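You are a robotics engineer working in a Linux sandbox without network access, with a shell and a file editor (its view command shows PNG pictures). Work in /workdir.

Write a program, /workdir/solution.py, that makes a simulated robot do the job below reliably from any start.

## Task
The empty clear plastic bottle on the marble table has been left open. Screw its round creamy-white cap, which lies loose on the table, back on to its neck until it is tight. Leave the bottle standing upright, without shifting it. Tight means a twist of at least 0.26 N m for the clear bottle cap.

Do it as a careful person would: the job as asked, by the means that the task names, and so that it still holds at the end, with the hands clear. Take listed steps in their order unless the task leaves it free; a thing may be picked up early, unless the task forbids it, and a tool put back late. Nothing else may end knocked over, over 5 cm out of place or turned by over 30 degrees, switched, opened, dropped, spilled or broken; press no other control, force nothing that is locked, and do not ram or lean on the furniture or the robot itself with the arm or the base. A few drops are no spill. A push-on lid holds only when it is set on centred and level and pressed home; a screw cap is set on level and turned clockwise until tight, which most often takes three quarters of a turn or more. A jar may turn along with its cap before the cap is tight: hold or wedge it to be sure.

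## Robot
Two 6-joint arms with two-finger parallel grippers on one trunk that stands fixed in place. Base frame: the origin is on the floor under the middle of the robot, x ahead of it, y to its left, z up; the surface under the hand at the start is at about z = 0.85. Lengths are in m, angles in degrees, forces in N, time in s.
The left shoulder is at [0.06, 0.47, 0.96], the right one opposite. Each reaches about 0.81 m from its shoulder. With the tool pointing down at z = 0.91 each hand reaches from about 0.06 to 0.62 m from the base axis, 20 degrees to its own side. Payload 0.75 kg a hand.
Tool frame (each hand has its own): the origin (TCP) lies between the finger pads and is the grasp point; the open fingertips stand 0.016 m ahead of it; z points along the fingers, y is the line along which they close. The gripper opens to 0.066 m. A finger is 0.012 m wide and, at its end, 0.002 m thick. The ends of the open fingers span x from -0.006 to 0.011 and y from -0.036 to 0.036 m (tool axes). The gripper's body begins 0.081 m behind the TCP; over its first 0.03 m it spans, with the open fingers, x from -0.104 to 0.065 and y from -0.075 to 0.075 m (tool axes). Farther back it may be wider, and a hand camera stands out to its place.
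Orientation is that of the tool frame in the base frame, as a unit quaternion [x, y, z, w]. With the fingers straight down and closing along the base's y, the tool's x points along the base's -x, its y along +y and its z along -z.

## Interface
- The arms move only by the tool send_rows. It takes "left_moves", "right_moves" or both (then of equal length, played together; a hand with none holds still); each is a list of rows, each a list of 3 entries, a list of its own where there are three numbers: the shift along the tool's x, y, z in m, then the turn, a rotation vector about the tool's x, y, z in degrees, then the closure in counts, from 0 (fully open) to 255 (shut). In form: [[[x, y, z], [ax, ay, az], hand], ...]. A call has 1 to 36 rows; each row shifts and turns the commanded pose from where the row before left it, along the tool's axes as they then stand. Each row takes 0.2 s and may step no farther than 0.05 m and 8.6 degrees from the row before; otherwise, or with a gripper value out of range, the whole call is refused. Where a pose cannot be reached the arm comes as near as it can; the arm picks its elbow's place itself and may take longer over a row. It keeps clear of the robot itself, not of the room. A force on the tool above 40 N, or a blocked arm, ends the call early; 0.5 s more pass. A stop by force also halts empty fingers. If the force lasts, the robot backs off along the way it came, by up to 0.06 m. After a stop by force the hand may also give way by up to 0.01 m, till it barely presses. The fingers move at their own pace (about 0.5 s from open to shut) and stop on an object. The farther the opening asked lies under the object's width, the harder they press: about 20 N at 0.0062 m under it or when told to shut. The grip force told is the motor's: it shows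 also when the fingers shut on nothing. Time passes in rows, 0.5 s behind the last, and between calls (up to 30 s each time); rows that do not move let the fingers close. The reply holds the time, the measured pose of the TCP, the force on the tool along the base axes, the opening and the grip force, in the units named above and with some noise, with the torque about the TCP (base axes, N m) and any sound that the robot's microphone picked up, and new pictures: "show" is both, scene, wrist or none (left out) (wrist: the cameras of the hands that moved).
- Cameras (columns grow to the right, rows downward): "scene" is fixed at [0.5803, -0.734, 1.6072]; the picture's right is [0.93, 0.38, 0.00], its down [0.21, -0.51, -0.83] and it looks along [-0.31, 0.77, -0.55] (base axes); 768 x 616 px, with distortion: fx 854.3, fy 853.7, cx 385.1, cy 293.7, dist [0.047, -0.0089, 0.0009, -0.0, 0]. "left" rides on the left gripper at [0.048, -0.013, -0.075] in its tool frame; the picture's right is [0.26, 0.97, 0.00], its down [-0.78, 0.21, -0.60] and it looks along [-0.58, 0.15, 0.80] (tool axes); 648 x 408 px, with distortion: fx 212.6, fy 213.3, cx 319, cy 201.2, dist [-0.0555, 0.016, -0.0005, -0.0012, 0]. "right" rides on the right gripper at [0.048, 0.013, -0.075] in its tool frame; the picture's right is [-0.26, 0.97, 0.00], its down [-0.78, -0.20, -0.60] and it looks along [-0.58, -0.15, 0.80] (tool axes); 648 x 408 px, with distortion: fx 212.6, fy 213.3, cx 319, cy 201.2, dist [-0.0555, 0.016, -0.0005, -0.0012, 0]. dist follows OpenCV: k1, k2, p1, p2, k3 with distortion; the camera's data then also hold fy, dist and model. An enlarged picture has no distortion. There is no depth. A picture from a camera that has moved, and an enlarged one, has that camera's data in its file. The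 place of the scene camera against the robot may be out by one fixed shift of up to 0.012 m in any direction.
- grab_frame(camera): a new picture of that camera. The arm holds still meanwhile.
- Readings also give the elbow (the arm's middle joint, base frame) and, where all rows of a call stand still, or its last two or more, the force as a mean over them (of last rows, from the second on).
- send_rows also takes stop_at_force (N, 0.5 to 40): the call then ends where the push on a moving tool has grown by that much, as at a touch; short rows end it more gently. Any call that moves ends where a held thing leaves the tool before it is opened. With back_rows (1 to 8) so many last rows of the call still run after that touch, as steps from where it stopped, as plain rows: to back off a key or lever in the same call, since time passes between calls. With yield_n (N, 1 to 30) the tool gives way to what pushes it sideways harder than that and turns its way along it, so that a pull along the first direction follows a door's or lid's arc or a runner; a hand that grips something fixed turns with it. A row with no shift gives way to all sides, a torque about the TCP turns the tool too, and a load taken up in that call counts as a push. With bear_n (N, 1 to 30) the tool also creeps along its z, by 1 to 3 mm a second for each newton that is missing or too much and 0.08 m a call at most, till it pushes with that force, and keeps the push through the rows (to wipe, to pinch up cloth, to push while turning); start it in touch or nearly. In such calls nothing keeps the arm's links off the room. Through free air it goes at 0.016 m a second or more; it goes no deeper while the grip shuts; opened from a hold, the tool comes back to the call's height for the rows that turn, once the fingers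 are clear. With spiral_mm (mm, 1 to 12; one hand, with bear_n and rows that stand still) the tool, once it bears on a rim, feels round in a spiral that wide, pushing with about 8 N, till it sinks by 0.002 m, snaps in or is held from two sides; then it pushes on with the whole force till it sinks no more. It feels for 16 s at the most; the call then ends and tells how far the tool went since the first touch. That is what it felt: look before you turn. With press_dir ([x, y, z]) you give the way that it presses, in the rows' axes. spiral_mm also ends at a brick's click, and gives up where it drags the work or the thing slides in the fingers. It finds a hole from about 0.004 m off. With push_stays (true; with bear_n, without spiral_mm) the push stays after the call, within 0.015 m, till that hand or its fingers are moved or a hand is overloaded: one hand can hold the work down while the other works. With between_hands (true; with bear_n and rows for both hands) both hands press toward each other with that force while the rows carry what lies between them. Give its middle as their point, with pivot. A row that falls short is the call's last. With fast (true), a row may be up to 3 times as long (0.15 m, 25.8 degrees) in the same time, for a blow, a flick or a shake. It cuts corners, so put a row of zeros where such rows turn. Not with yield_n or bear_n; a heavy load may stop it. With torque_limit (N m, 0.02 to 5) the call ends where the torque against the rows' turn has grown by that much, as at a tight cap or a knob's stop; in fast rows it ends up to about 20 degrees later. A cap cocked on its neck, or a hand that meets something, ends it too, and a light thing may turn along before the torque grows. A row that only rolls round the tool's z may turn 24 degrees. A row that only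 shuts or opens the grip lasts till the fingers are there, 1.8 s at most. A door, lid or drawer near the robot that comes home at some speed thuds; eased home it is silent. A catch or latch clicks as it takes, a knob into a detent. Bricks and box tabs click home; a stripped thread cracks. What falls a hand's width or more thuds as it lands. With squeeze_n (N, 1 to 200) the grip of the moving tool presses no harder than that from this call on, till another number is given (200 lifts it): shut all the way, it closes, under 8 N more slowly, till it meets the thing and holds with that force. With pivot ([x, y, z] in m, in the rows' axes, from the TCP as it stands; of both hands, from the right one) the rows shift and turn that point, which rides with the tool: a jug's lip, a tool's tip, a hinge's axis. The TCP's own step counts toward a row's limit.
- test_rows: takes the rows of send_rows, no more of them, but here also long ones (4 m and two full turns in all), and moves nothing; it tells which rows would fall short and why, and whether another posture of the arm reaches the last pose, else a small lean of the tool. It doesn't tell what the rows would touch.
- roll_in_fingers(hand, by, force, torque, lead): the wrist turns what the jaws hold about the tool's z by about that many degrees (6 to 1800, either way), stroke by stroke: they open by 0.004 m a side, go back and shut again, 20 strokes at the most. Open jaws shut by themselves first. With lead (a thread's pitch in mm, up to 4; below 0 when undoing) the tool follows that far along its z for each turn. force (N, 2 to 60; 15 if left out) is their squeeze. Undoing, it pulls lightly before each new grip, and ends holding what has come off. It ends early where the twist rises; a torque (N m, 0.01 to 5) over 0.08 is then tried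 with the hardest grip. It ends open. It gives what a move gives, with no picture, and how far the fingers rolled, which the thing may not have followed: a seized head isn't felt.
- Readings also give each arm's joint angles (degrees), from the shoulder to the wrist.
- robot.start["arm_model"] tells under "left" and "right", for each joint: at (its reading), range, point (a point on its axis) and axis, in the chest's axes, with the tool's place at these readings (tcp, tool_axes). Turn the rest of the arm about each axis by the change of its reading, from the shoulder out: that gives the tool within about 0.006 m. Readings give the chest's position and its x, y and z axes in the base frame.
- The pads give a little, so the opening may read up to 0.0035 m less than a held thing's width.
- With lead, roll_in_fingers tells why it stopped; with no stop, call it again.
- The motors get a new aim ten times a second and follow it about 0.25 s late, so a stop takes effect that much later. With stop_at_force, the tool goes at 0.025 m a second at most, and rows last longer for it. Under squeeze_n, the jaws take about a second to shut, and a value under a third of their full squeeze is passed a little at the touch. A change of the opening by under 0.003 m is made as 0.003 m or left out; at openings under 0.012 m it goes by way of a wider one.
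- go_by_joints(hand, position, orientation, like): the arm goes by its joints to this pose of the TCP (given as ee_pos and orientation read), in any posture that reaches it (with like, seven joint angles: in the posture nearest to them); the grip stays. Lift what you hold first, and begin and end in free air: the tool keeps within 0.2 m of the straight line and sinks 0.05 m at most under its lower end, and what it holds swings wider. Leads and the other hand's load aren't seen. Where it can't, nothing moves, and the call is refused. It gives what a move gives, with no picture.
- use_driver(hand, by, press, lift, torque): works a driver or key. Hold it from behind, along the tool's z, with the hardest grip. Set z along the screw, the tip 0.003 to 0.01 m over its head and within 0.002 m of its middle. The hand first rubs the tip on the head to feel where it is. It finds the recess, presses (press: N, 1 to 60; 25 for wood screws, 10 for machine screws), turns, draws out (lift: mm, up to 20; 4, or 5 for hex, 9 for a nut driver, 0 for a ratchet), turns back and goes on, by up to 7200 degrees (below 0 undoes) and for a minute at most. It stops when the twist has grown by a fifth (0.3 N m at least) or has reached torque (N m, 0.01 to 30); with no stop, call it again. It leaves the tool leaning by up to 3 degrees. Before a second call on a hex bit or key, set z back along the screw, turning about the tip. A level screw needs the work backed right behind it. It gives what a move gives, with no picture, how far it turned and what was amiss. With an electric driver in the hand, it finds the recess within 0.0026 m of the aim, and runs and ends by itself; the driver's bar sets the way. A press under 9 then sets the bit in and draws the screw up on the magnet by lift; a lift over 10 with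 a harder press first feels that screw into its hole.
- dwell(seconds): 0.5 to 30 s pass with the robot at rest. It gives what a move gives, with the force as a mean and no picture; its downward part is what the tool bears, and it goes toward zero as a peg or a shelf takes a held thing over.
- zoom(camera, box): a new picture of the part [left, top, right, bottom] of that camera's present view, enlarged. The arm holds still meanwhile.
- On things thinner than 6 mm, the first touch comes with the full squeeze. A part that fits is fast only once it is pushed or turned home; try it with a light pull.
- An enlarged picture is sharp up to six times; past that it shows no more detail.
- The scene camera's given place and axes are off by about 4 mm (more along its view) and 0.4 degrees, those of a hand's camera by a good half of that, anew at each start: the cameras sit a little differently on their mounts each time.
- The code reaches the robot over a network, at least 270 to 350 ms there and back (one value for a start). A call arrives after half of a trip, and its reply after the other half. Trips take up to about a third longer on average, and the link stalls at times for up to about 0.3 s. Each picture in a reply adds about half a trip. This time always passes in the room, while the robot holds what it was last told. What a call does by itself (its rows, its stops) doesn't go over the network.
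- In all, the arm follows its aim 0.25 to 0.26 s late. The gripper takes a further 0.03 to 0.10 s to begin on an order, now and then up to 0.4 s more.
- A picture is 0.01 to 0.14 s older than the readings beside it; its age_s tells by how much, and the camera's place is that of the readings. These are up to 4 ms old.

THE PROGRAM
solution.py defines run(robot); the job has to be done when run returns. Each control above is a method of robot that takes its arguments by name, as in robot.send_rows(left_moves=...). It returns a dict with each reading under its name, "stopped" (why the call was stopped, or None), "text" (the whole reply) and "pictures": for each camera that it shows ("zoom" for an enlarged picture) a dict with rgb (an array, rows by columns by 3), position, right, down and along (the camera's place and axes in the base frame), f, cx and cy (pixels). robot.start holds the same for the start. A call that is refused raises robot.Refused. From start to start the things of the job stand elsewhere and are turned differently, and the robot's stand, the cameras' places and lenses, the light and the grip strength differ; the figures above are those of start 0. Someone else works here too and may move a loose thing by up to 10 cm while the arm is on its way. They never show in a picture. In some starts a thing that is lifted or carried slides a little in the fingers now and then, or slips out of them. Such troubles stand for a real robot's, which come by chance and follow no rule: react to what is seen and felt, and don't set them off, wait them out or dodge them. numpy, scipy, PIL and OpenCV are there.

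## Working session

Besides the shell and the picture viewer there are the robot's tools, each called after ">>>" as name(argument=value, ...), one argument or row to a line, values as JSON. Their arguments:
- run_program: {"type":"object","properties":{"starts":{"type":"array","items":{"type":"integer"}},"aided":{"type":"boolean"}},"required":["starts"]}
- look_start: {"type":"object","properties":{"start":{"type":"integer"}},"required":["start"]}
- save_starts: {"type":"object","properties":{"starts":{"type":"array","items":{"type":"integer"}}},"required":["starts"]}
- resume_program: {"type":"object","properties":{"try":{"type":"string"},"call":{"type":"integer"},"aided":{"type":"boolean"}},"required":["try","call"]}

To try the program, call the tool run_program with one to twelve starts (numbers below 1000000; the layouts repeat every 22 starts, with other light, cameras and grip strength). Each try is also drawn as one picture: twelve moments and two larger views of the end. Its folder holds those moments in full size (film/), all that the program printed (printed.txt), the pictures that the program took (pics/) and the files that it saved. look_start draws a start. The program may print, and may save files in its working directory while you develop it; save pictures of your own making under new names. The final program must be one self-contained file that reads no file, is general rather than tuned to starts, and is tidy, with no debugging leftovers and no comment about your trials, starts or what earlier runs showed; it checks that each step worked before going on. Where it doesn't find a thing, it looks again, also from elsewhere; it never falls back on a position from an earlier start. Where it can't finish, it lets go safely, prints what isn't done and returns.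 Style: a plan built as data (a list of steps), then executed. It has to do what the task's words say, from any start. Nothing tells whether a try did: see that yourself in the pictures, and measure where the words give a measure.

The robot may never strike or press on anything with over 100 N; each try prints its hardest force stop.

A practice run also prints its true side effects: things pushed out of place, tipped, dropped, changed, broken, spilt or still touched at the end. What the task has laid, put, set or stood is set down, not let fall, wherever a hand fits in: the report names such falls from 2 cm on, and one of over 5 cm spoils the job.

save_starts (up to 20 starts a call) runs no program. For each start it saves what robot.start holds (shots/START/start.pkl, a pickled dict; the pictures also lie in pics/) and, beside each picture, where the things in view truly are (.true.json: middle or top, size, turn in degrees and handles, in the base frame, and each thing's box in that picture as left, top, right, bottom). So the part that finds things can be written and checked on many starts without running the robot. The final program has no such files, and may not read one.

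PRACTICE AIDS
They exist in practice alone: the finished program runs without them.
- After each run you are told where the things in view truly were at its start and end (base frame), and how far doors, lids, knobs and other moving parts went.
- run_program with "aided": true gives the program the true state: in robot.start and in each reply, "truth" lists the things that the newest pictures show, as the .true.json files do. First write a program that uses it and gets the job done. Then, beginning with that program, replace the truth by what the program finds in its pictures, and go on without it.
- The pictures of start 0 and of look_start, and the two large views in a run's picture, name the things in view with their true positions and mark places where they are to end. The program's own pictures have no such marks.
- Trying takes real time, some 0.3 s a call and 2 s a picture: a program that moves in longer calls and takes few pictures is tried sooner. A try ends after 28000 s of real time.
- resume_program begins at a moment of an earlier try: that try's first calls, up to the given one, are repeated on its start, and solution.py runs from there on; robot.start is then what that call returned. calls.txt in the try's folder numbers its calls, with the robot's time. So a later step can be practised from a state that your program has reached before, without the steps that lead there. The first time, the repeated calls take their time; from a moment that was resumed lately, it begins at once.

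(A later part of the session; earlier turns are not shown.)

>>> run_program(
  starts=[143,144,145,146,147,148,149,150,151,152,153],
)

```text
start 143: the program ran to its end; ended at 249 s after 175 calls; force stops 0; side effects: none; picture: runs/065_start143/film.png
truly, at the start (base frame, m): clear bottle middle [0.354, -0.112, 0.906], turned -106.0 degrees; clear bottle cap middle [0.47, -0.04, 0.858], turned -90.0 degrees; scale tare button middle [0.544, 0.015, 0.869], slid to -0.0 (shut 0.0, open 0.002); steel plate middle [0.583, -0.253, 0.864], turned -90.0 degrees; steel plate middle [0.583, -0.252, 0.86], turned -90.0 degrees; short stirring stick middle [0.55, -0.419, 0.896], turned -3.0 degrees; mint-stained paper cup middle [0.545, -0.416, 0.892], turned -90.0 degrees; clean paper cup middle [0.55, 0.25, 0.892], turned -80.0 degrees; scale middle [0.63, 0.07, 0.859], turned -90.0 degrees; purple-stained paper cup middle [0.643, -0.383, 0.892], turned -90.0 degrees
truly, at the end (base frame, m): clear bottle middle [0.357, -0.114, 0.906], turned -107.0 degrees; clear bottle cap middle [0.357, -0.114, 0.957], turned 9.0 degrees; clean paper cup middle [0.54, 0.345, 0.892], turned -125.0 degrees; clean paper cup middle [0.55, 0.25, 0.892], turned -80.0 degrees; mint-stained paper cup middle [0.545, -0.416, 0.892], turned -90.0 degrees; clean paper cup middle [0.55, 0.44, 0.892], turned -40.0 degrees; steel plate middle [0.583, -0.253, 0.864], turned -90.0 degrees; steel plate middle [0.583, -0.252, 0.86], turned -90.0 degrees
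truly, parts that move: scale tare button slides from 0 (shut) to 2 (open) mm: -0 at the start, -0 to -0 on the way, -0 at the end
The cap is tight on the upright bottle.

start 144: the program ran to its end; ended at 270 s after 193 calls; force stops 0; side effects: none; picture: runs/065_start144/film.png
truly, at the start (base frame, m): clear bottle middle [0.287, 0.007, 0.906], turned -57.0 degrees; clear bottle cap middle [0.47, 0.06, 0.858], turned -90.0 degrees; scale tare button middle [0.544, 0.115, 0.869], slid to -0.0 (shut 0.0, open 0.002); clean paper cup middle [0.55, 0.35, 0.892], turned -80.0 degrees; scale middle [0.63, 0.17, 0.859], turned -90.0 degrees; steel plate middle [0.583, -0.153, 0.864], turned -90.0 degrees; steel plate middle [0.583, -0.152, 0.86], turned -90.0 degrees; short stirring stick middle [0.55, -0.319, 0.896], turned -3.0 degrees; mint-stained paper cup middle [0.545, -0.316, 0.892], turned -90.0 degrees; clean paper cup middle [0.54, 0.445, 0.892], turned -125.0 degrees
truly, at the end (base frame, m): clear bottle middle [0.293, 0.007, 0.906], turned -60.0 degrees; clear bottle cap middle [0.293, 0.007, 0.957], turned -36.0 degrees; short stirring stick middle [0.55, -0.319, 0.896], turned -3.0 degrees; mint-stained paper cup middle [0.545, -0.316, 0.892], turned -90.0 degrees; clean paper cup middle [0.55, 0.35, 0.892], turned -80.0 degrees; clean paper cup middle [0.54, 0.445, 0.892], turned -125.0 degrees; scale tare button middle [0.544, 0.115, 0.869], slid to -0.0 (shut 0.0, open 0.002); steel plate middle [0.583, -0.153, 0.864], turned -90.0 degrees; steel plate middle [0.583, -0.152, 0.86], turned -90.0 degrees
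truly, parts that move: scale tare button slides from 0 (shut) to 2 (open) mm: -0 at the start, -0 to -0 on the way, -0 at the end
The cap is tight on the upright bottle.

start 145: the program ran to its end; ended at 1615 s after 1496 calls; force stops 0; side effects: none; picture: runs/065_start145/film.png
truly, at the start (base frame, m): clear bottle middle [0.336, 0.031, 0.906], turned -7.0 degrees; clear bottle cap middle [0.52, 0.01, 0.858], turned -90.0 degrees; scale tare button middle [0.594, 0.065, 0.869], slid to -0.0 (shut 0.0, open 0.002); clean paper cup middle [0.6, 0.3, 0.892], turned -80.0 degrees; steel plate middle [0.633, -0.203, 0.864], turned -90.0 degrees
truly, at the end (base frame, m): clear bottle middle [0.364, 0.069, 0.906], turned -33.0 degrees; clear bottle cap middle [0.364, 0.069, 0.957], turned -35.0 degrees; clean paper cup middle [0.6, 0.3, 0.892], turned -80.0 degrees; clean paper cup middle [0.59, 0.395, 0.892], turned -125.0 degrees; short stirring stick middle [0.6, -0.369, 0.896], turned -3.0 degrees; mint-stained paper cup middle [0.595, -0.366, 0.892], turned -90.0 degrees
truly, parts that move: scale tare button slides from 0 (shut) to 2 (open) mm: -0 at the start, -0 to -0 on the way, -0 at the end
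Could not screw the cap tight: the fingers did not get the cap on the neck.
Could not screw the cap tight: the fingers did not get the cap on the neck.
Could not screw the cap tight: the fingers did not get the cap on the neck.
Could not screw the cap tight: the fingers did not get the cap on the neck.
The cap is tight on the upright bottle.

start 146: the program ran to its end; ended at 277 s after 188 calls; force stops 0; side effects: none; picture: runs/065_start146/film.png
truly, at the start (base frame, m): clear bottle middle [0.326, -0.063, 0.906], turned 173.0 degrees; clear bottle cap middle [0.52, 0.01, 0.858], turned -90.0 degrees; scale tare button middle [0.594, 0.065, 0.869], slid to -0.0 (shut 0.0, open 0.002); short stirring stick middle [0.6, -0.369, 0.896], turned -3.0 degrees; mint-stained paper cup middle [0.595, -0.366, 0.892], turned -90.0 degrees; steel plate middle [0.633, -0.203, 0.864], turned -90.0 degrees; steel plate middle [0.633, -0.202, 0.86], turned -90.0 degrees; clean paper cup middle [0.6, 0.3, 0.892], turned -80.0 degrees
truly, at the end (base frame, m): clear bottle middle [0.327, -0.064, 0.906], turned 172.0 degrees; clear bottle cap middle [0.327, -0.064, 0.957], turned 2.0 degrees; clean paper cup middle [0.6, 0.3, 0.892], turned -80.0 degrees; clean paper cup middle [0.59, 0.395, 0.892], turned -125.0 degrees
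truly, parts that move: scale tare button slides from 0 (shut) to 2 (open) mm: -0 at the start, -0 to -0 on the way, -0 at the end
The cap is tight on the upright bottle.

start 147: the program ran to its end; ended at 300 s after 206 calls; force stops 0; side effects: none; picture: runs/065_start147/film.png
truly, at the start (base frame, m): clear bottle middle [0.306, -0.032, 0.906], turned 92.0 degrees; clear bottle cap middle [0.47, 0.01, 0.858], turned -90.0 degrees; scale tare button middle [0.544, 0.065, 0.869], slid to -0.0 (shut 0.0, open 0.002); clean paper cup middle [0.55, 0.3, 0.892], turned -80.0 degrees; steel plate middle [0.583, -0.203, 0.864], turned -90.0 degrees; steel plate middle [0.583, -0.202, 0.86], turned -90.0 degrees; scale middle [0.63, 0.12, 0.859], turned -90.0 degrees; short stirring stick middle [0.55, -0.369, 0.896], turned -3.0 degrees; mint-stained paper cup middle [0.545, -0.366, 0.892], turned -90.0 degrees
truly, at the end (base frame, m): clear bottle middle [0.309, -0.034, 0.906], turned 94.0 degrees; clear bottle cap middle [0.309, -0.034, 0.957], turned 14.0 degrees; clean paper cup middle [0.55, 0.3, 0.892], turned -80.0 degrees; clean paper cup middle [0.54, 0.395, 0.892], turned -125.0 degrees; short stirring stick middle [0.55, -0.369, 0.896], turned -3.0 degrees; mint-stained paper cup middle [0.545, -0.366, 0.892], turned -90.0 degrees; clean paper cup middle [0.55, 0.49, 0.892], turned -40.0 degrees; steel plate middle [0.583, -0.203, 0.864], turned -90.0 degrees; scale tare button middle [0.544, 0.065, 0.869], slid to -0.0 (shut 0.0, open 0.002); steel plate middle [0.583, -0.202, 0.86], turned -90.0 degrees
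truly, parts that move: scale tare button slides from 0 (shut) to 2 (open) mm: -0 at the start, -0 to -0 on the way, -0 at the end
The cap is tight on the upright bottle.

start 148: the program ran to its end; ended at 282 s after 194 calls; force stops 0; side effects: none; picture: runs/065_start148/film.png
truly, at the start (base frame, m): clear bottle middle [0.402, -0.127, 0.906], turned 113.0 degrees; clear bottle cap middle [0.47, 0.01, 0.858], turned -90.0 degrees; short stirring stick middle [0.55, -0.369, 0.896], turned -3.0 degrees; mint-stained paper cup middle [0.545, -0.366, 0.892], turned -90.0 degrees; steel plate middle [0.583, -0.203, 0.864], turned -90.0 degrees; steel plate middle [0.583, -0.202, 0.86], turned -90.0 degrees; scale tare button middle [0.544, 0.065, 0.869], slid to -0.0 (shut 0.0, open 0.002); purple-stained paper cup middle [0.643, -0.333, 0.892], turned -90.0 degrees; orange-stained paper cup middle [0.637, -0.406, 0.892], turned -90.0 degrees; clean paper cup middle [0.55, 0.3, 0.892], turned -80.0 degrees; scale middle [0.63, 0.12, 0.859], turned -90.0 degrees; marbled stirring stick middle [0.691, -0.374, 0.906], turned 157.0 degrees; pink-smeared stirring stick middle [0.726, -0.3, 0.913], turned 161.0 degrees; cream-stained stirring stick middle [0.659, -0.465, 0.903], turned 179.0 degrees; pink-stained paper cup middle [0.703, -0.374, 0.892], turned -90.0 degrees; cream-stained paper cup middle [0.671, -0.469, 0.892], turned -90.0 degrees
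truly, at the end (base frame, m): clear bottle middle [0.405, -0.128, 0.906], turned 109.0 degrees; clear bottle cap middle [0.405, -0.128, 0.957], turned 8.0 degrees; clean paper cup middle [0.55, 0.3, 0.892], turned -80.0 degrees; clean paper cup middle [0.54, 0.395, 0.892], turned -125.0 degrees; short stirring stick middle [0.55, -0.369, 0.896], turned -3.0 degrees; mint-stained paper cup middle [0.545, -0.366, 0.892], turned -90.0 degrees; clean paper cup middle [0.55, 0.49, 0.892], turned -40.0 degrees; steel plate middle [0.583, -0.203, 0.864], turned -90.0 degrees; steel plate middle [0.583, -0.202, 0.86], turned -90.0 degrees; scale tare button middle [0.544, 0.065, 0.869], slid to -0.0 (shut 0.0, open 0.002)
truly, parts that move: scale tare button slides from 0 (shut) to 2 (open) mm: -0 at the start, -0 to -0 on the way, -0 at the end
The cap is tight on the upright bottle.

start 149: the program ran to its end; ended at 284 s after 200 calls; force stops 0; side effects: none; picture: runs/065_start149/film.png
truly, at the start (base frame, m): clear bottle middle [0.338, -0.158, 0.906], turned 126.0 degrees; clear bottle cap middle [0.52, -0.04, 0.858], turned -90.0 degrees; short stirring stick middle [0.6, -0.419, 0.896], turned -3.0 degrees; mint-stained paper cup middle [0.594, -0.416, 0.892], turned -90.0 degrees; scale tare button middle [0.594, 0.015, 0.869], slid to -0.0 (shut 0.0, open 0.002); steel plate middle [0.633, -0.253, 0.864], turned -90.0 degrees; steel plate middle [0.633, -0.252, 0.86], turned -90.0 degrees; purple-stained paper cup middle [0.693, -0.383, 0.892], turned -90.0 degrees; clean paper cup middle [0.6, 0.25, 0.892], turned -80.0 degrees; orange-stained paper cup middle [0.687, -0.456, 0.892], turned -90.0 degrees; scale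 middle [0.68, 0.07, 0.859], turned -90.0 degrees; cream-stained stirring stick middle [0.709, -0.515, 0.903], turned 179.0 degrees; marbled stirring stick middle [0.741, -0.424, 0.906], turned 157.0 degrees
truly, at the end (base frame, m): clear bottle middle [0.343, -0.157, 0.906], turned 127.0 degrees; clear bottle cap middle [0.343, -0.157, 0.957], turned 10.0 degrees; clean paper cup middle [0.59, 0.345, 0.892], turned -125.0 degrees; clean paper cup middle [0.6, 0.25, 0.892], turned -80.0 degrees; clean paper cup middle [0.6, 0.44, 0.892], turned -40.0 degrees
truly, parts that move: scale tare button slides from 0 (shut) to 2 (open) mm: -0 at the start, -0 to -0 on the way, -0 at the end
The cap is tight on the upright bottle.

start 150: the program ran to its end; ended at 280 s after 199 calls; force stops 1, the hardest at 40 N; side effects: none; picture: runs/065_start150/film.png
truly, at the start (base frame, m): clear bottle middle [0.402, -0.084, 0.906], turned 37.0 degrees; clear bottle cap middle [0.47, 0.06, 0.858], turned -90.0 degrees; short stirring stick middle [0.55, -0.319, 0.896], turned -3.0 degrees; mint-stained paper cup middle [0.544, -0.316, 0.892], turned -90.0 degrees; scale tare button middle [0.544, 0.115, 0.869], slid to -0.0 (shut 0.0, open 0.002); steel plate middle [0.583, -0.153, 0.864], turned -90.0 degrees; steel plate middle [0.583, -0.152, 0.86], turned -90.0 degrees; purple-stained paper cup middle [0.643, -0.283, 0.892], turned -90.0 degrees; clean paper cup middle [0.55, 0.35, 0.892], turned -80.0 degrees; scale middle [0.63, 0.17, 0.859], turned -90.0 degrees; orange-stained paper cup middle [0.637, -0.356, 0.892], turned -90.0 degrees; marbled stirring stick middle [0.691, -0.324, 0.906], turned 157.0 degrees
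truly, at the end (base frame, m): clear bottle middle [0.408, -0.087, 0.906], turned 38.0 degrees; clear bottle cap middle [0.408, -0.087, 0.957], turned -5.0 degrees; clean paper cup middle [0.55, 0.35, 0.892], turned -80.0 degrees; clean paper cup middle [0.54, 0.445, 0.892], turned -125.0 degrees; short stirring stick middle [0.55, -0.319, 0.896], turned -3.0 degrees; mint-stained paper cup middle [0.544, -0.316, 0.892], turned -90.0 degrees; scale tare button middle [0.544, 0.115, 0.869], slid to -0.0 (shut 0.0, open 0.002)
truly, parts that move: scale tare button slides from 0 (shut) to 2 (open) mm: -0 at the start, -0 to -0 on the way, -0 at the end
Could not screw the cap tight: the right hand was stopped on its way.
The cap is tight on the upright bottle.

start 151: the program ran to its end; ended at 274 s after 182 calls; force stops 0; side effects: none; picture: runs/065_start151/film.png
truly, at the start (base frame, m): clear bottle middle [0.302, 0.01, 0.906], turned 41.0 degrees; clear bottle cap middle [0.47, 0.01, 0.858], turned -90.0 degrees; scale tare button middle [0.544, 0.065, 0.869], slid to -0.0 (shut 0.0, open 0.002); steel plate middle [0.583, -0.203, 0.864], turned -90.0 degrees; steel plate middle [0.583, -0.202, 0.86], turned -90.0 degrees; clean paper cup middle [0.55, 0.3, 0.892], turned -80.0 degrees; scale middle [0.63, 0.12, 0.859], turned -90.0 degrees; mint-stained paper cup middle [0.545, -0.366, 0.892], turned -90.0 degrees; short stirring stick middle [0.55, -0.369, 0.896], turned -3.0 degrees
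truly, at the end (base frame, m): clear bottle middle [0.305, 0.012, 0.906], turned 41.0 degrees; clear bottle cap middle [0.305, 0.012, 0.957], turned -10.0 degrees; short stirring stick middle [0.55, -0.369, 0.896], turned -3.0 degrees; mint-stained paper cup middle [0.545, -0.366, 0.892], turned -90.0 degrees; clean paper cup middle [0.55, 0.3, 0.892], turned -80.0 degrees; clean paper cup middle [0.54, 0.395, 0.892], turned -125.0 degrees; steel plate middle [0.583, -0.203, 0.864], turned -90.0 degrees; steel plate middle [0.583, -0.202, 0.86], turned -90.0 degrees
truly, parts that move: scale tare button slides from 0 (shut) to 2 (open) mm: -0 at the start, -0 to -0 on the way, -0 at the end
The cap is tight on the upright bottle.

start 152: the program ran to its end; ended at 354 s after 243 calls; force stops 0; side effects: none; picture: runs/065_start152/film.png
truly, at the start (base frame, m): clear bottle middle [0.395, 0.004, 0.906], turned 99.0 degrees; clear bottle cap middle [0.47, 0.11, 0.858], turned -90.0 degrees; scale tare button middle [0.544, 0.165, 0.869], slid to -0.0 (shut 0.0, open 0.002); short stirring stick middle [0.55, -0.269, 0.896], turned -3.0 degrees; mint-stained paper cup middle [0.544, -0.266, 0.892], turned -90.0 degrees; steel plate middle [0.583, -0.103, 0.864], turned -90.0 degrees; steel plate middle [0.583, -0.102, 0.86], turned -90.0 degrees; scale middle [0.63, 0.22, 0.859], turned -90.0 degrees; clean paper cup middle [0.55, 0.4, 0.892], turned -80.0 degrees; purple-stained paper cup middle [0.643, -0.233, 0.892], turned -90.0 degrees
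truly, at the end (base frame, m): clear bottle middle [0.401, 0.004, 0.906], turned 96.0 degrees; clear bottle cap middle [0.401, 0.004, 0.957], turned -37.0 degrees; short stirring stick middle [0.55, -0.269, 0.896], turned -3.0 degrees; mint-stained paper cup middle [0.544, -0.266, 0.892], turned -90.0 degrees; clean paper cup middle [0.55, 0.4, 0.892], turned -80.0 degrees; scale tare button middle [0.544, 0.165, 0.869], slid to -0.0 (shut 0.0, open 0.002); clean paper cup middle [0.54, 0.495, 0.892], turned -125.0 degrees
truly, parts that move: scale tare button slides from 0 (shut) to 2 (open) mm: -0 at the start, -0 to -0 on the way, -0 at the end
The cap is tight on the upright bottle.

start 153: the program ran to its end; ended at 247 s after 182 calls; force stops 0; side effects: none; picture: runs/065_start153/film.png
truly, at the start (base frame, m): clear bottle middle [0.412, -0.172, 0.906], turned 129.0 degrees; clear bottle cap middle [0.52, -0.04, 0.858], turned -90.0 degrees; scale tare button middle [0.594, 0.015, 0.869], slid to -0.0 (shut 0.0, open 0.002); short stirring stick middle [0.6, -0.419, 0.896], turned -3.0 degrees; mint-stained paper cup middle [0.595, -0.416, 0.892], turned -90.0 degrees; clean paper cup middle [0.6, 0.25, 0.892], turned -80.0 degrees; steel plate middle [0.633, -0.253, 0.864], turned -90.0 degrees; steel plate middle [0.633, -0.252, 0.86], turned -90.0 degrees; scale middle [0.68, 0.07, 0.859], turned -90.0 degrees
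truly, at the end (base frame, m): clear bottle middle [0.415, -0.172, 0.906], turned 130.0 degrees; clear bottle cap middle [0.415, -0.172, 0.957], turned 3.0 degrees; clean paper cup middle [0.59, 0.345, 0.892], turned -125.0 degrees; clean paper cup middle [0.6, 0.25, 0.892], turned -80.0 degrees; short stirring stick middle [0.6, -0.419, 0.896], turned -3.0 degrees; mint-stained paper cup middle [0.595, -0.416, 0.892], turned -90.0 degrees
truly, parts that move: scale tare button slides from 0 (shut) to 2 (open) mm: -0 at the start, -0 to -0 on the way, -0 at the end
The cap is tight on the upright bottle.
```

```bash
cd /workdir; python dev/sm.py 065 | cut -c1-420; grep -v settle runs/065_start145/log.txt | sed -n 1,150p | cut -c1-170
```

```text
065_start143 F0.6 ^0.23 F0.76 g6,6 ^0.18 w51 P50 v lean0 w0.05 turned 268 tw [0.40, 0.41, 0.45]
065_start144 F0.72 ^0.19 F0.72 g6,6 ^0.18 w52 P52 v lean0 w0.0506 turned 288 tw [0.47, 0.42, 0.43]
065_start145 F0.41 F0.54 g21,21 ^0.18 w55 P55 v @ w53 P53 v @ w57 P54 v @ lean0 w54 P54 !!REACH[212] !!REACH[215] !!REACH[216] !!REACH[217] !!REACH[218] !!REACH[219] !!REACH[220] !!REACH[221] !!REACH[222] !!REACH[223] Fthe !! the fingers did not get the cap on the neck| lean0 w53 P52 !!REACH[234] !!REACH[237] !!REACH[238] !!REACH[239] !!REACH[240] !!REACH[241] !!REACH[242] !!REACH[243] !!REACH[244] !!REACH[245] !!REA
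065_start146 F0.51 F0.66 g27,27 ^0.18 w55 P54 v lean0 w0.0532 turned 284 tw [0.41, 0.37, 0.48]
065_start147 F0.7 F0.75 g18,18 ^0.18 w57 P53 v @ v @ lean0 w0.0514 turned 271 tw [0.44, 0.47, 0.45]
065_start148 F0.73 ^0.23 F0.71 g15,15 ^0.18 w51 P50 v @ lean0 w0.0467 turned 268 tw [0.43, 0.38, 0.39]
065_start149 F0.37 F0.65 ^0.19 F0.68 g15,15 ^0.18 w52 P52 v lean0 w0.0517 turned 268 tw [0.42, 0.44, 0.48]
065_start150 F0.75 ^0.19 F0.68 g31,30 ^0.18 w55 P55 v lean0 !!FORCE[128] !! the right hand was stopped on its way| lean0 w54 P53 w0.0529 turned 280 tw [0.35, 0.47, 0.49]
065_start151 F0.61 F0.69 g12,12 ^0.18 w57 P54 v @ lean0 w0.0534 turned 272 tw [0.32, 0.33, 0.40]
065_start152 F0.72 F0.66 g15,15 ^0.18 w54 P53 v lean18 w0.0517 turned 314 tw [0.28, 0.41, 0.46]
065_start153 F0.74 F0.72 g18,18 ^0.18 w53 P52 v lean0 w0.0518 turned 268 tw [0.47, 0.44, 0.47]
[0] == clear the view 0.0
[0] travel left 0 [0.071 0.071 0.1  ]
[1] travel right 0 [0.1 0.1 0.1]
[2] KEEP k0
[2] == find the bottle and the cap 4.4
[4] search bottle scene [0.36 0.   0.85] [(0.67, 1), (0.67, 1), (0.66, 0), (0.29, 1), (0.29, 1), (0.28, 1)]
[5] fit bottle scene 0.74 [0.347  0.034  0.8585] [-0.  -0.2] 
[8] search cap scene [0.36 0.   0.85] [(0.41, 1), (0.41, 179), (0.4, 180), (0.4, 179), (0.37, 0), (0.28, 1)]
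[9] fit cap scene 0.34 [0.352  0.0334 0.8691] [0.9 0.7] 
[10] fit cap scene 0.43 [0.3258 0.0312 0.8729] [-1.5  0.9] 
[11] fit cap scene 0.37 [0.328  0.031  0.8537] [0.2 0.6] 
[13] search cap scene [0.56 0.   0.85] [(0.93, 0), (0.52, 180), (0.5, 0), (0.38, 0), (0.31, 0), (0.3, 180)]
[14] fit cap scene 0.89 [0.5298 0.0127 0.8522] [-0.3  0.3] 
[15] KEEP k1
[15] == choose the hands 4.4
[15] hands 24.0 left [0.5297 0.0126 0.85  ] [0. 0. 1.]
[15] KEEP k2
[15] == look the bottle over 4.4
[15] travel left 0 [0.1   0.083 0.083]
[18] search bottle left [0.345  0.0337 0.85  ] [(0.58, 2), (0.43, 6), (0.26, 6)]
[19] fit bottle left 0.64 [0.3372 0.0169 0.8555] [-1.1  2.1] 
[19] travel left 0 [0.072 0.043 0.043]
[22] fit bottle view 0.66 [0.3323 0.0242 0.855 ] [-0.1 -0.1] 
[22] KEEP k3
[22] == measure the neck 17.2
[22] travel left 0 [0.036 0.025 0.025]
[25] fit bottle view 0.6 [0.3359 0.0206 0.8547] [-0.4  0.3] 
[25] travel left 0 [0.022 0.022 0.025]
[28] fit bottle view 0.62 [0.3303 0.0244 0.8552] [ 0.5 -0.1] 
[28] neck [ 0.3336  0.023   0.855  -0.002   0.0009] [ 2.2853  1.5036 -0.0052] [2.1858 0.9703 0.0042]
[28] KEEP k4
[28] == line up the holding hand 31.0
[28] travel right 0 [0.1  0.09 0.1 ]
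[29] by joints [ 60.9647 -20.5533 152.2983  -0.0328 -39.7165  -0.0145] [ 60.7488 -19.2041 152.1384  -0.178  -39.0565   0.0975] 36.0
[31] view 1.19 [-0.0645 -0.0107  0.2425]
[31] travel left 0 [0.031 0.031 0.042]
[34] fit bottle view 0.64 [0.3274 0.024  0.8553] [0.8 0.2] 
[36] view 1.19 [0.011  0.0456 0.2455]
[36] travel left 0 [0.046 0.042 0.042]
[39] fit bottle view 0.63 [0.3358 0.0244 0.8551] [-0.7 -0.6] 
[41] fingers 0.41 [0.64 0.41] [-12.3   1.5 -10. ] [-5.9  0.4 -0.2]
[43] view 1.37 [-0.0546 -0.0061  0.2455]
[43] travel left 0 [0.032 0.031 0.031]
[46] fit bottle view 0.66 [0.3314 0.0222 0.8553] [0.2 0.6] 
[48] view 1.29 [-0.022  -0.0638  0.2455]
[48] travel left 0 [0.032 0.028 0.036]
[51] fit bottle view 0.62 [0.3324 0.0242 0.8553] [-0.4 -0.1] 
[53] fingers 0.54 [0.65 0.54] [-13.3   8.1 -10.9] [-0.1  0.4  0.6]
[55] travel right 0 [0.089 0.079 0.1  ]
[56] by joints [ 46.6218 -18.293   97.4996  -0.4743  99.9082   6.2255] [ 46.7517 -18.3551  98.3247  -0.4569  99.6472   5.913 ] 72.0
[56] KEEP k5
[56] == pick up the cap 72.0
[56] travel left 0 [0.041 0.037 0.1  ]
[59] search cap left [0.5297 0.0126 0.85  ] [(0.72, 3), (0.45, 175), (0.23, 10), (0.19, 4), (0.17, 170), (0.16, 175)]
[60] fit cap left 0.77 [0.5185 0.0058 0.8577] [3.1 2.2] 
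[60] grasp [ 21.  -45.3  21. ] -45
[60] travel left 0 [0.1 0.1 0.1]
[64] fit cap left 0.74 [0.5178 0.0046 0.8576] [1.4 1.8] 
[67] fit cap left 0.68 [0.518  0.0043 0.858 ] [0.6 2.2] 
[70] T before pick 
[71] T picked 0.0429 22.9 
[72] T lifted 
[74] fit cap left 0.67 [0.5139 0.0085 0.8726] [ 0.9 -3.4] 
[74] carried [0.0027 0.0001 0.0021] [-22.8663  -1.6863]
[74] KEEP k6
[74] == carry the cap to the bottle 92.9
[74] travel left 0.18 [0.1   0.046 0.046]
[77] T over 
[79] fit cap left 0.6 [0.3337 0.0204 1.0032] [-2.1  0.1] 
[79] carried [0.0031 0.0003 0.0034] [-22.3566  -1.6366]
[81] fit bottle view 0.45 [0.3274 0.0222 0.8579] [1.8 1. ] 
[81] KEEP k7
[81] == hold the bottle 100.0
[81] travel right 0 [0.1   0.099 0.1  ]
[82] by joints [ 61.1649 -20.899  151.8186  -0.0333 -38.891   -0.0138] [ 60.8042 -19.7213 151.6844  -0.5687 -38.1272   0.4704] 106.0
[87] fit cap left 0.57 [0.3332 0.0212 1.0002] [-3.1 -1.4] 
[87] carried [0.0033 0.0004 0.0028] [-22.8295  -1.2048]
[89] fit bottle view 0.42 [0.3318 0.0253 0.8584] [ 0.2 -0.2] 
[94] T before grip 
[95] T light grip 0.0551 
[97] T pressed 0.0548 [0.345  0.0316 0.9261] [ -4.7 -10.9  12.5] 
[97] KEEP k8
[97] == set the cap on the neck 125.8
[99] fit cap left 0.63 [0.333  0.0214 0.9976] [-3.1 -1.6] 
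[99] carried [0.0034 0.0003 0.0029] [-23.1384  -1.2948]
[101] fit bottle view 0.39 [0.333  0.0266 0.8564] [-0.8  0.5] 
[107] fit cap left 0.65 [0.3314 0.0274 0.9733] [-1.9 -0.3] 
[107] carried [0.0032 0.0003 0.0028] [-22.4997  -1.9897]
[109] fit bottle neck 0.42 [0.3312 0.0301 0.8577] [ 0.5 -0.6] 
[109] T miss [-0.9 -1.6  3.6] piv -22  
[115] fit cap left 0.63 [0.3331 0.0282 0.9736] [-2.7  0.7] 
[115] carried [0.0026 0.     0.0038] [-21.0237  -1.8024]
[117] fit bottle neck 0.43 [0.3315 0.0299 0.8574] [ 0.5 -0.5] 
[117] T miss [ 0.3 -0.8  4.2] piv -21  
[118] down
[120] fit cap left 0.64 [0.3335 0.0267 0.9705] [-1.9  0.9] 
[120] carried [ 0.0026 -0.      0.0031] [-22.0627  -1.147 ]
[122] fit bottle neck 0.42 [0.3313 0.0302 0.8575] [ 0.6 -0.6] 
[122] T miss [ 0.8 -2.3  1. ] piv -22  
[122] spiral
[123]   # send_rows stopped in row 10 (left hand): it sank and bears again, or is held from two sides; the commanded pose is now the measured one ['the left tool went sin
[125] fit cap left 0.24 [0.3372 0.0245 0.9659] [-15.4   2.9] 
[126] fit cap left 0.62 [0.3333 0.0278 0.9653] [  5.8 -15.5] 
[126] carried [0.0019 0.0002 0.0028] [-40.739   -3.0538]
[128] fit bottle neck 0.4 [0.3314 0.0303 0.8581] [ 0.6 -0.5] 
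[128] T miss [ 1.6 -3.7 -5.2] piv -41  
[130] T holder open [0.3449 0.0335 0.9264] 0.0659 
[132] T before grip 
[133] T light grip 0.0533 
[135] T pressed 0.0533 [0.3457 0.0312 0.9272] [ -7.2 -10.7  15.1] 
[140] fit cap left 0.54 [0.3341 0.0292 0.974 ] [-2.6 -1.1] 
[140] carried [0.0013 0.0003 0.0037] [-40.1418  -2.6395]
[142] fit bottle neck 0.3 [0.3313 0.0318 0.8585] [1. 0.] 
[142] T miss [ 0.7 -2.9  3.5] piv -40  
[147] fit cap left 0.55 [0.3329 0.0324 0.9756] [-2.5 -1.7] 
[147] carried [0.0017 0.0004 0.0033] [-40.8176  -3.262 ]
[149] fit bottle neck 0.32 [0.3305 0.0334 0.859 ] [ 1.5 -0.2] 
[149] T miss [-0.6 -0.8  4.6] piv -41  
[150] down
[152] fit cap left 0.52 [0.333  0.0307 0.9718] [-2.8 -0.9] 
[152] carried [0.0021 0.0001 0.0037] [-40.918   -2.8785]
[154] fit bottle neck 0.29 [0.3301 0.0336 0.8582] [ 1.8 -0.6] 
[154] T miss [-0.8 -2.   1.7] piv -41  
[154] spiral
[155]   # send_rows stopped in row 10 (left hand): it sank and bears again, or is held from two sides; the commanded pose is now the measured one ['the left tool went sin
[157] fit cap left 0.6 [0.335  0.0323 0.9654] [  3.5 -11.2] 
[157] carried [0.0015 0.0003 0.0027] [-53.0827  -2.9212]
[159] fit bottle neck 0.28 [0.3319 0.0337 0.8588] [ 1.9 -0.9] 
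[159] T miss [ 0.2 -1.4 -5.5] piv -53  
[161] T holder open [0.3463 0.0332 0.9271] 0.0659 
[162] T before grip 
[163] T light grip 0.057 
[165] T pressed 0.0536 [0.3465 0.0329 0.927 ] [ -4.9 -11.2  15.9] 
[169] fit cap left 0.64 [0.3368 0.0311 0.9735] [-2.2 -2.6] 
[169] carried [0.0012 0.0007 0.0044] [-54.1466  -3.1938]
[171] fit bottle neck 0.23 [0.3349 0.0418 0.8562] [2.  0.2] 
[171] T miss [ -2.  -11.5   5.3] piv -54  
[182] fit cap left 0.65 [0.3388 0.0424 0.9709] [-1.8 -2.9] 
[182] carried [0.0013 0.0008 0.0045] [-54.6949  -3.0565]
[184] fit bottle neck 0.28 [0.3343 0.047  0.8552] [ 2.4 -1.2] 
[184] T miss [-0.  -2.9  3.8] piv -55  
[188] fit cap left 0.65 [0.3389 0.0459 0.971 ] [-1.5 -2.8] 
[188] carried [0.0016 0.0007 0.0047] [-54.9766  -2.8234]
[190] fit bottle neck 0.31 [0.3353 0.0477 0.8539] [ 2.3 -1.5] 
[190] T miss [-0.7  0.5  5.2] piv -55  
[191] down
[193] fit cap left 0.65 [0.3407 0.044  0.967 ] [-2.2 -2.3] 
[193] carried [0.0012 0.0004 0.0045] [-54.5766  -3.382 ]
[195] fit bottle neck 0.32 [0.3343 0.0505 0.8533] [ 2.5 -2.4] 
[195] T miss [ 1.6 -2.5  1.9] piv -55  
```

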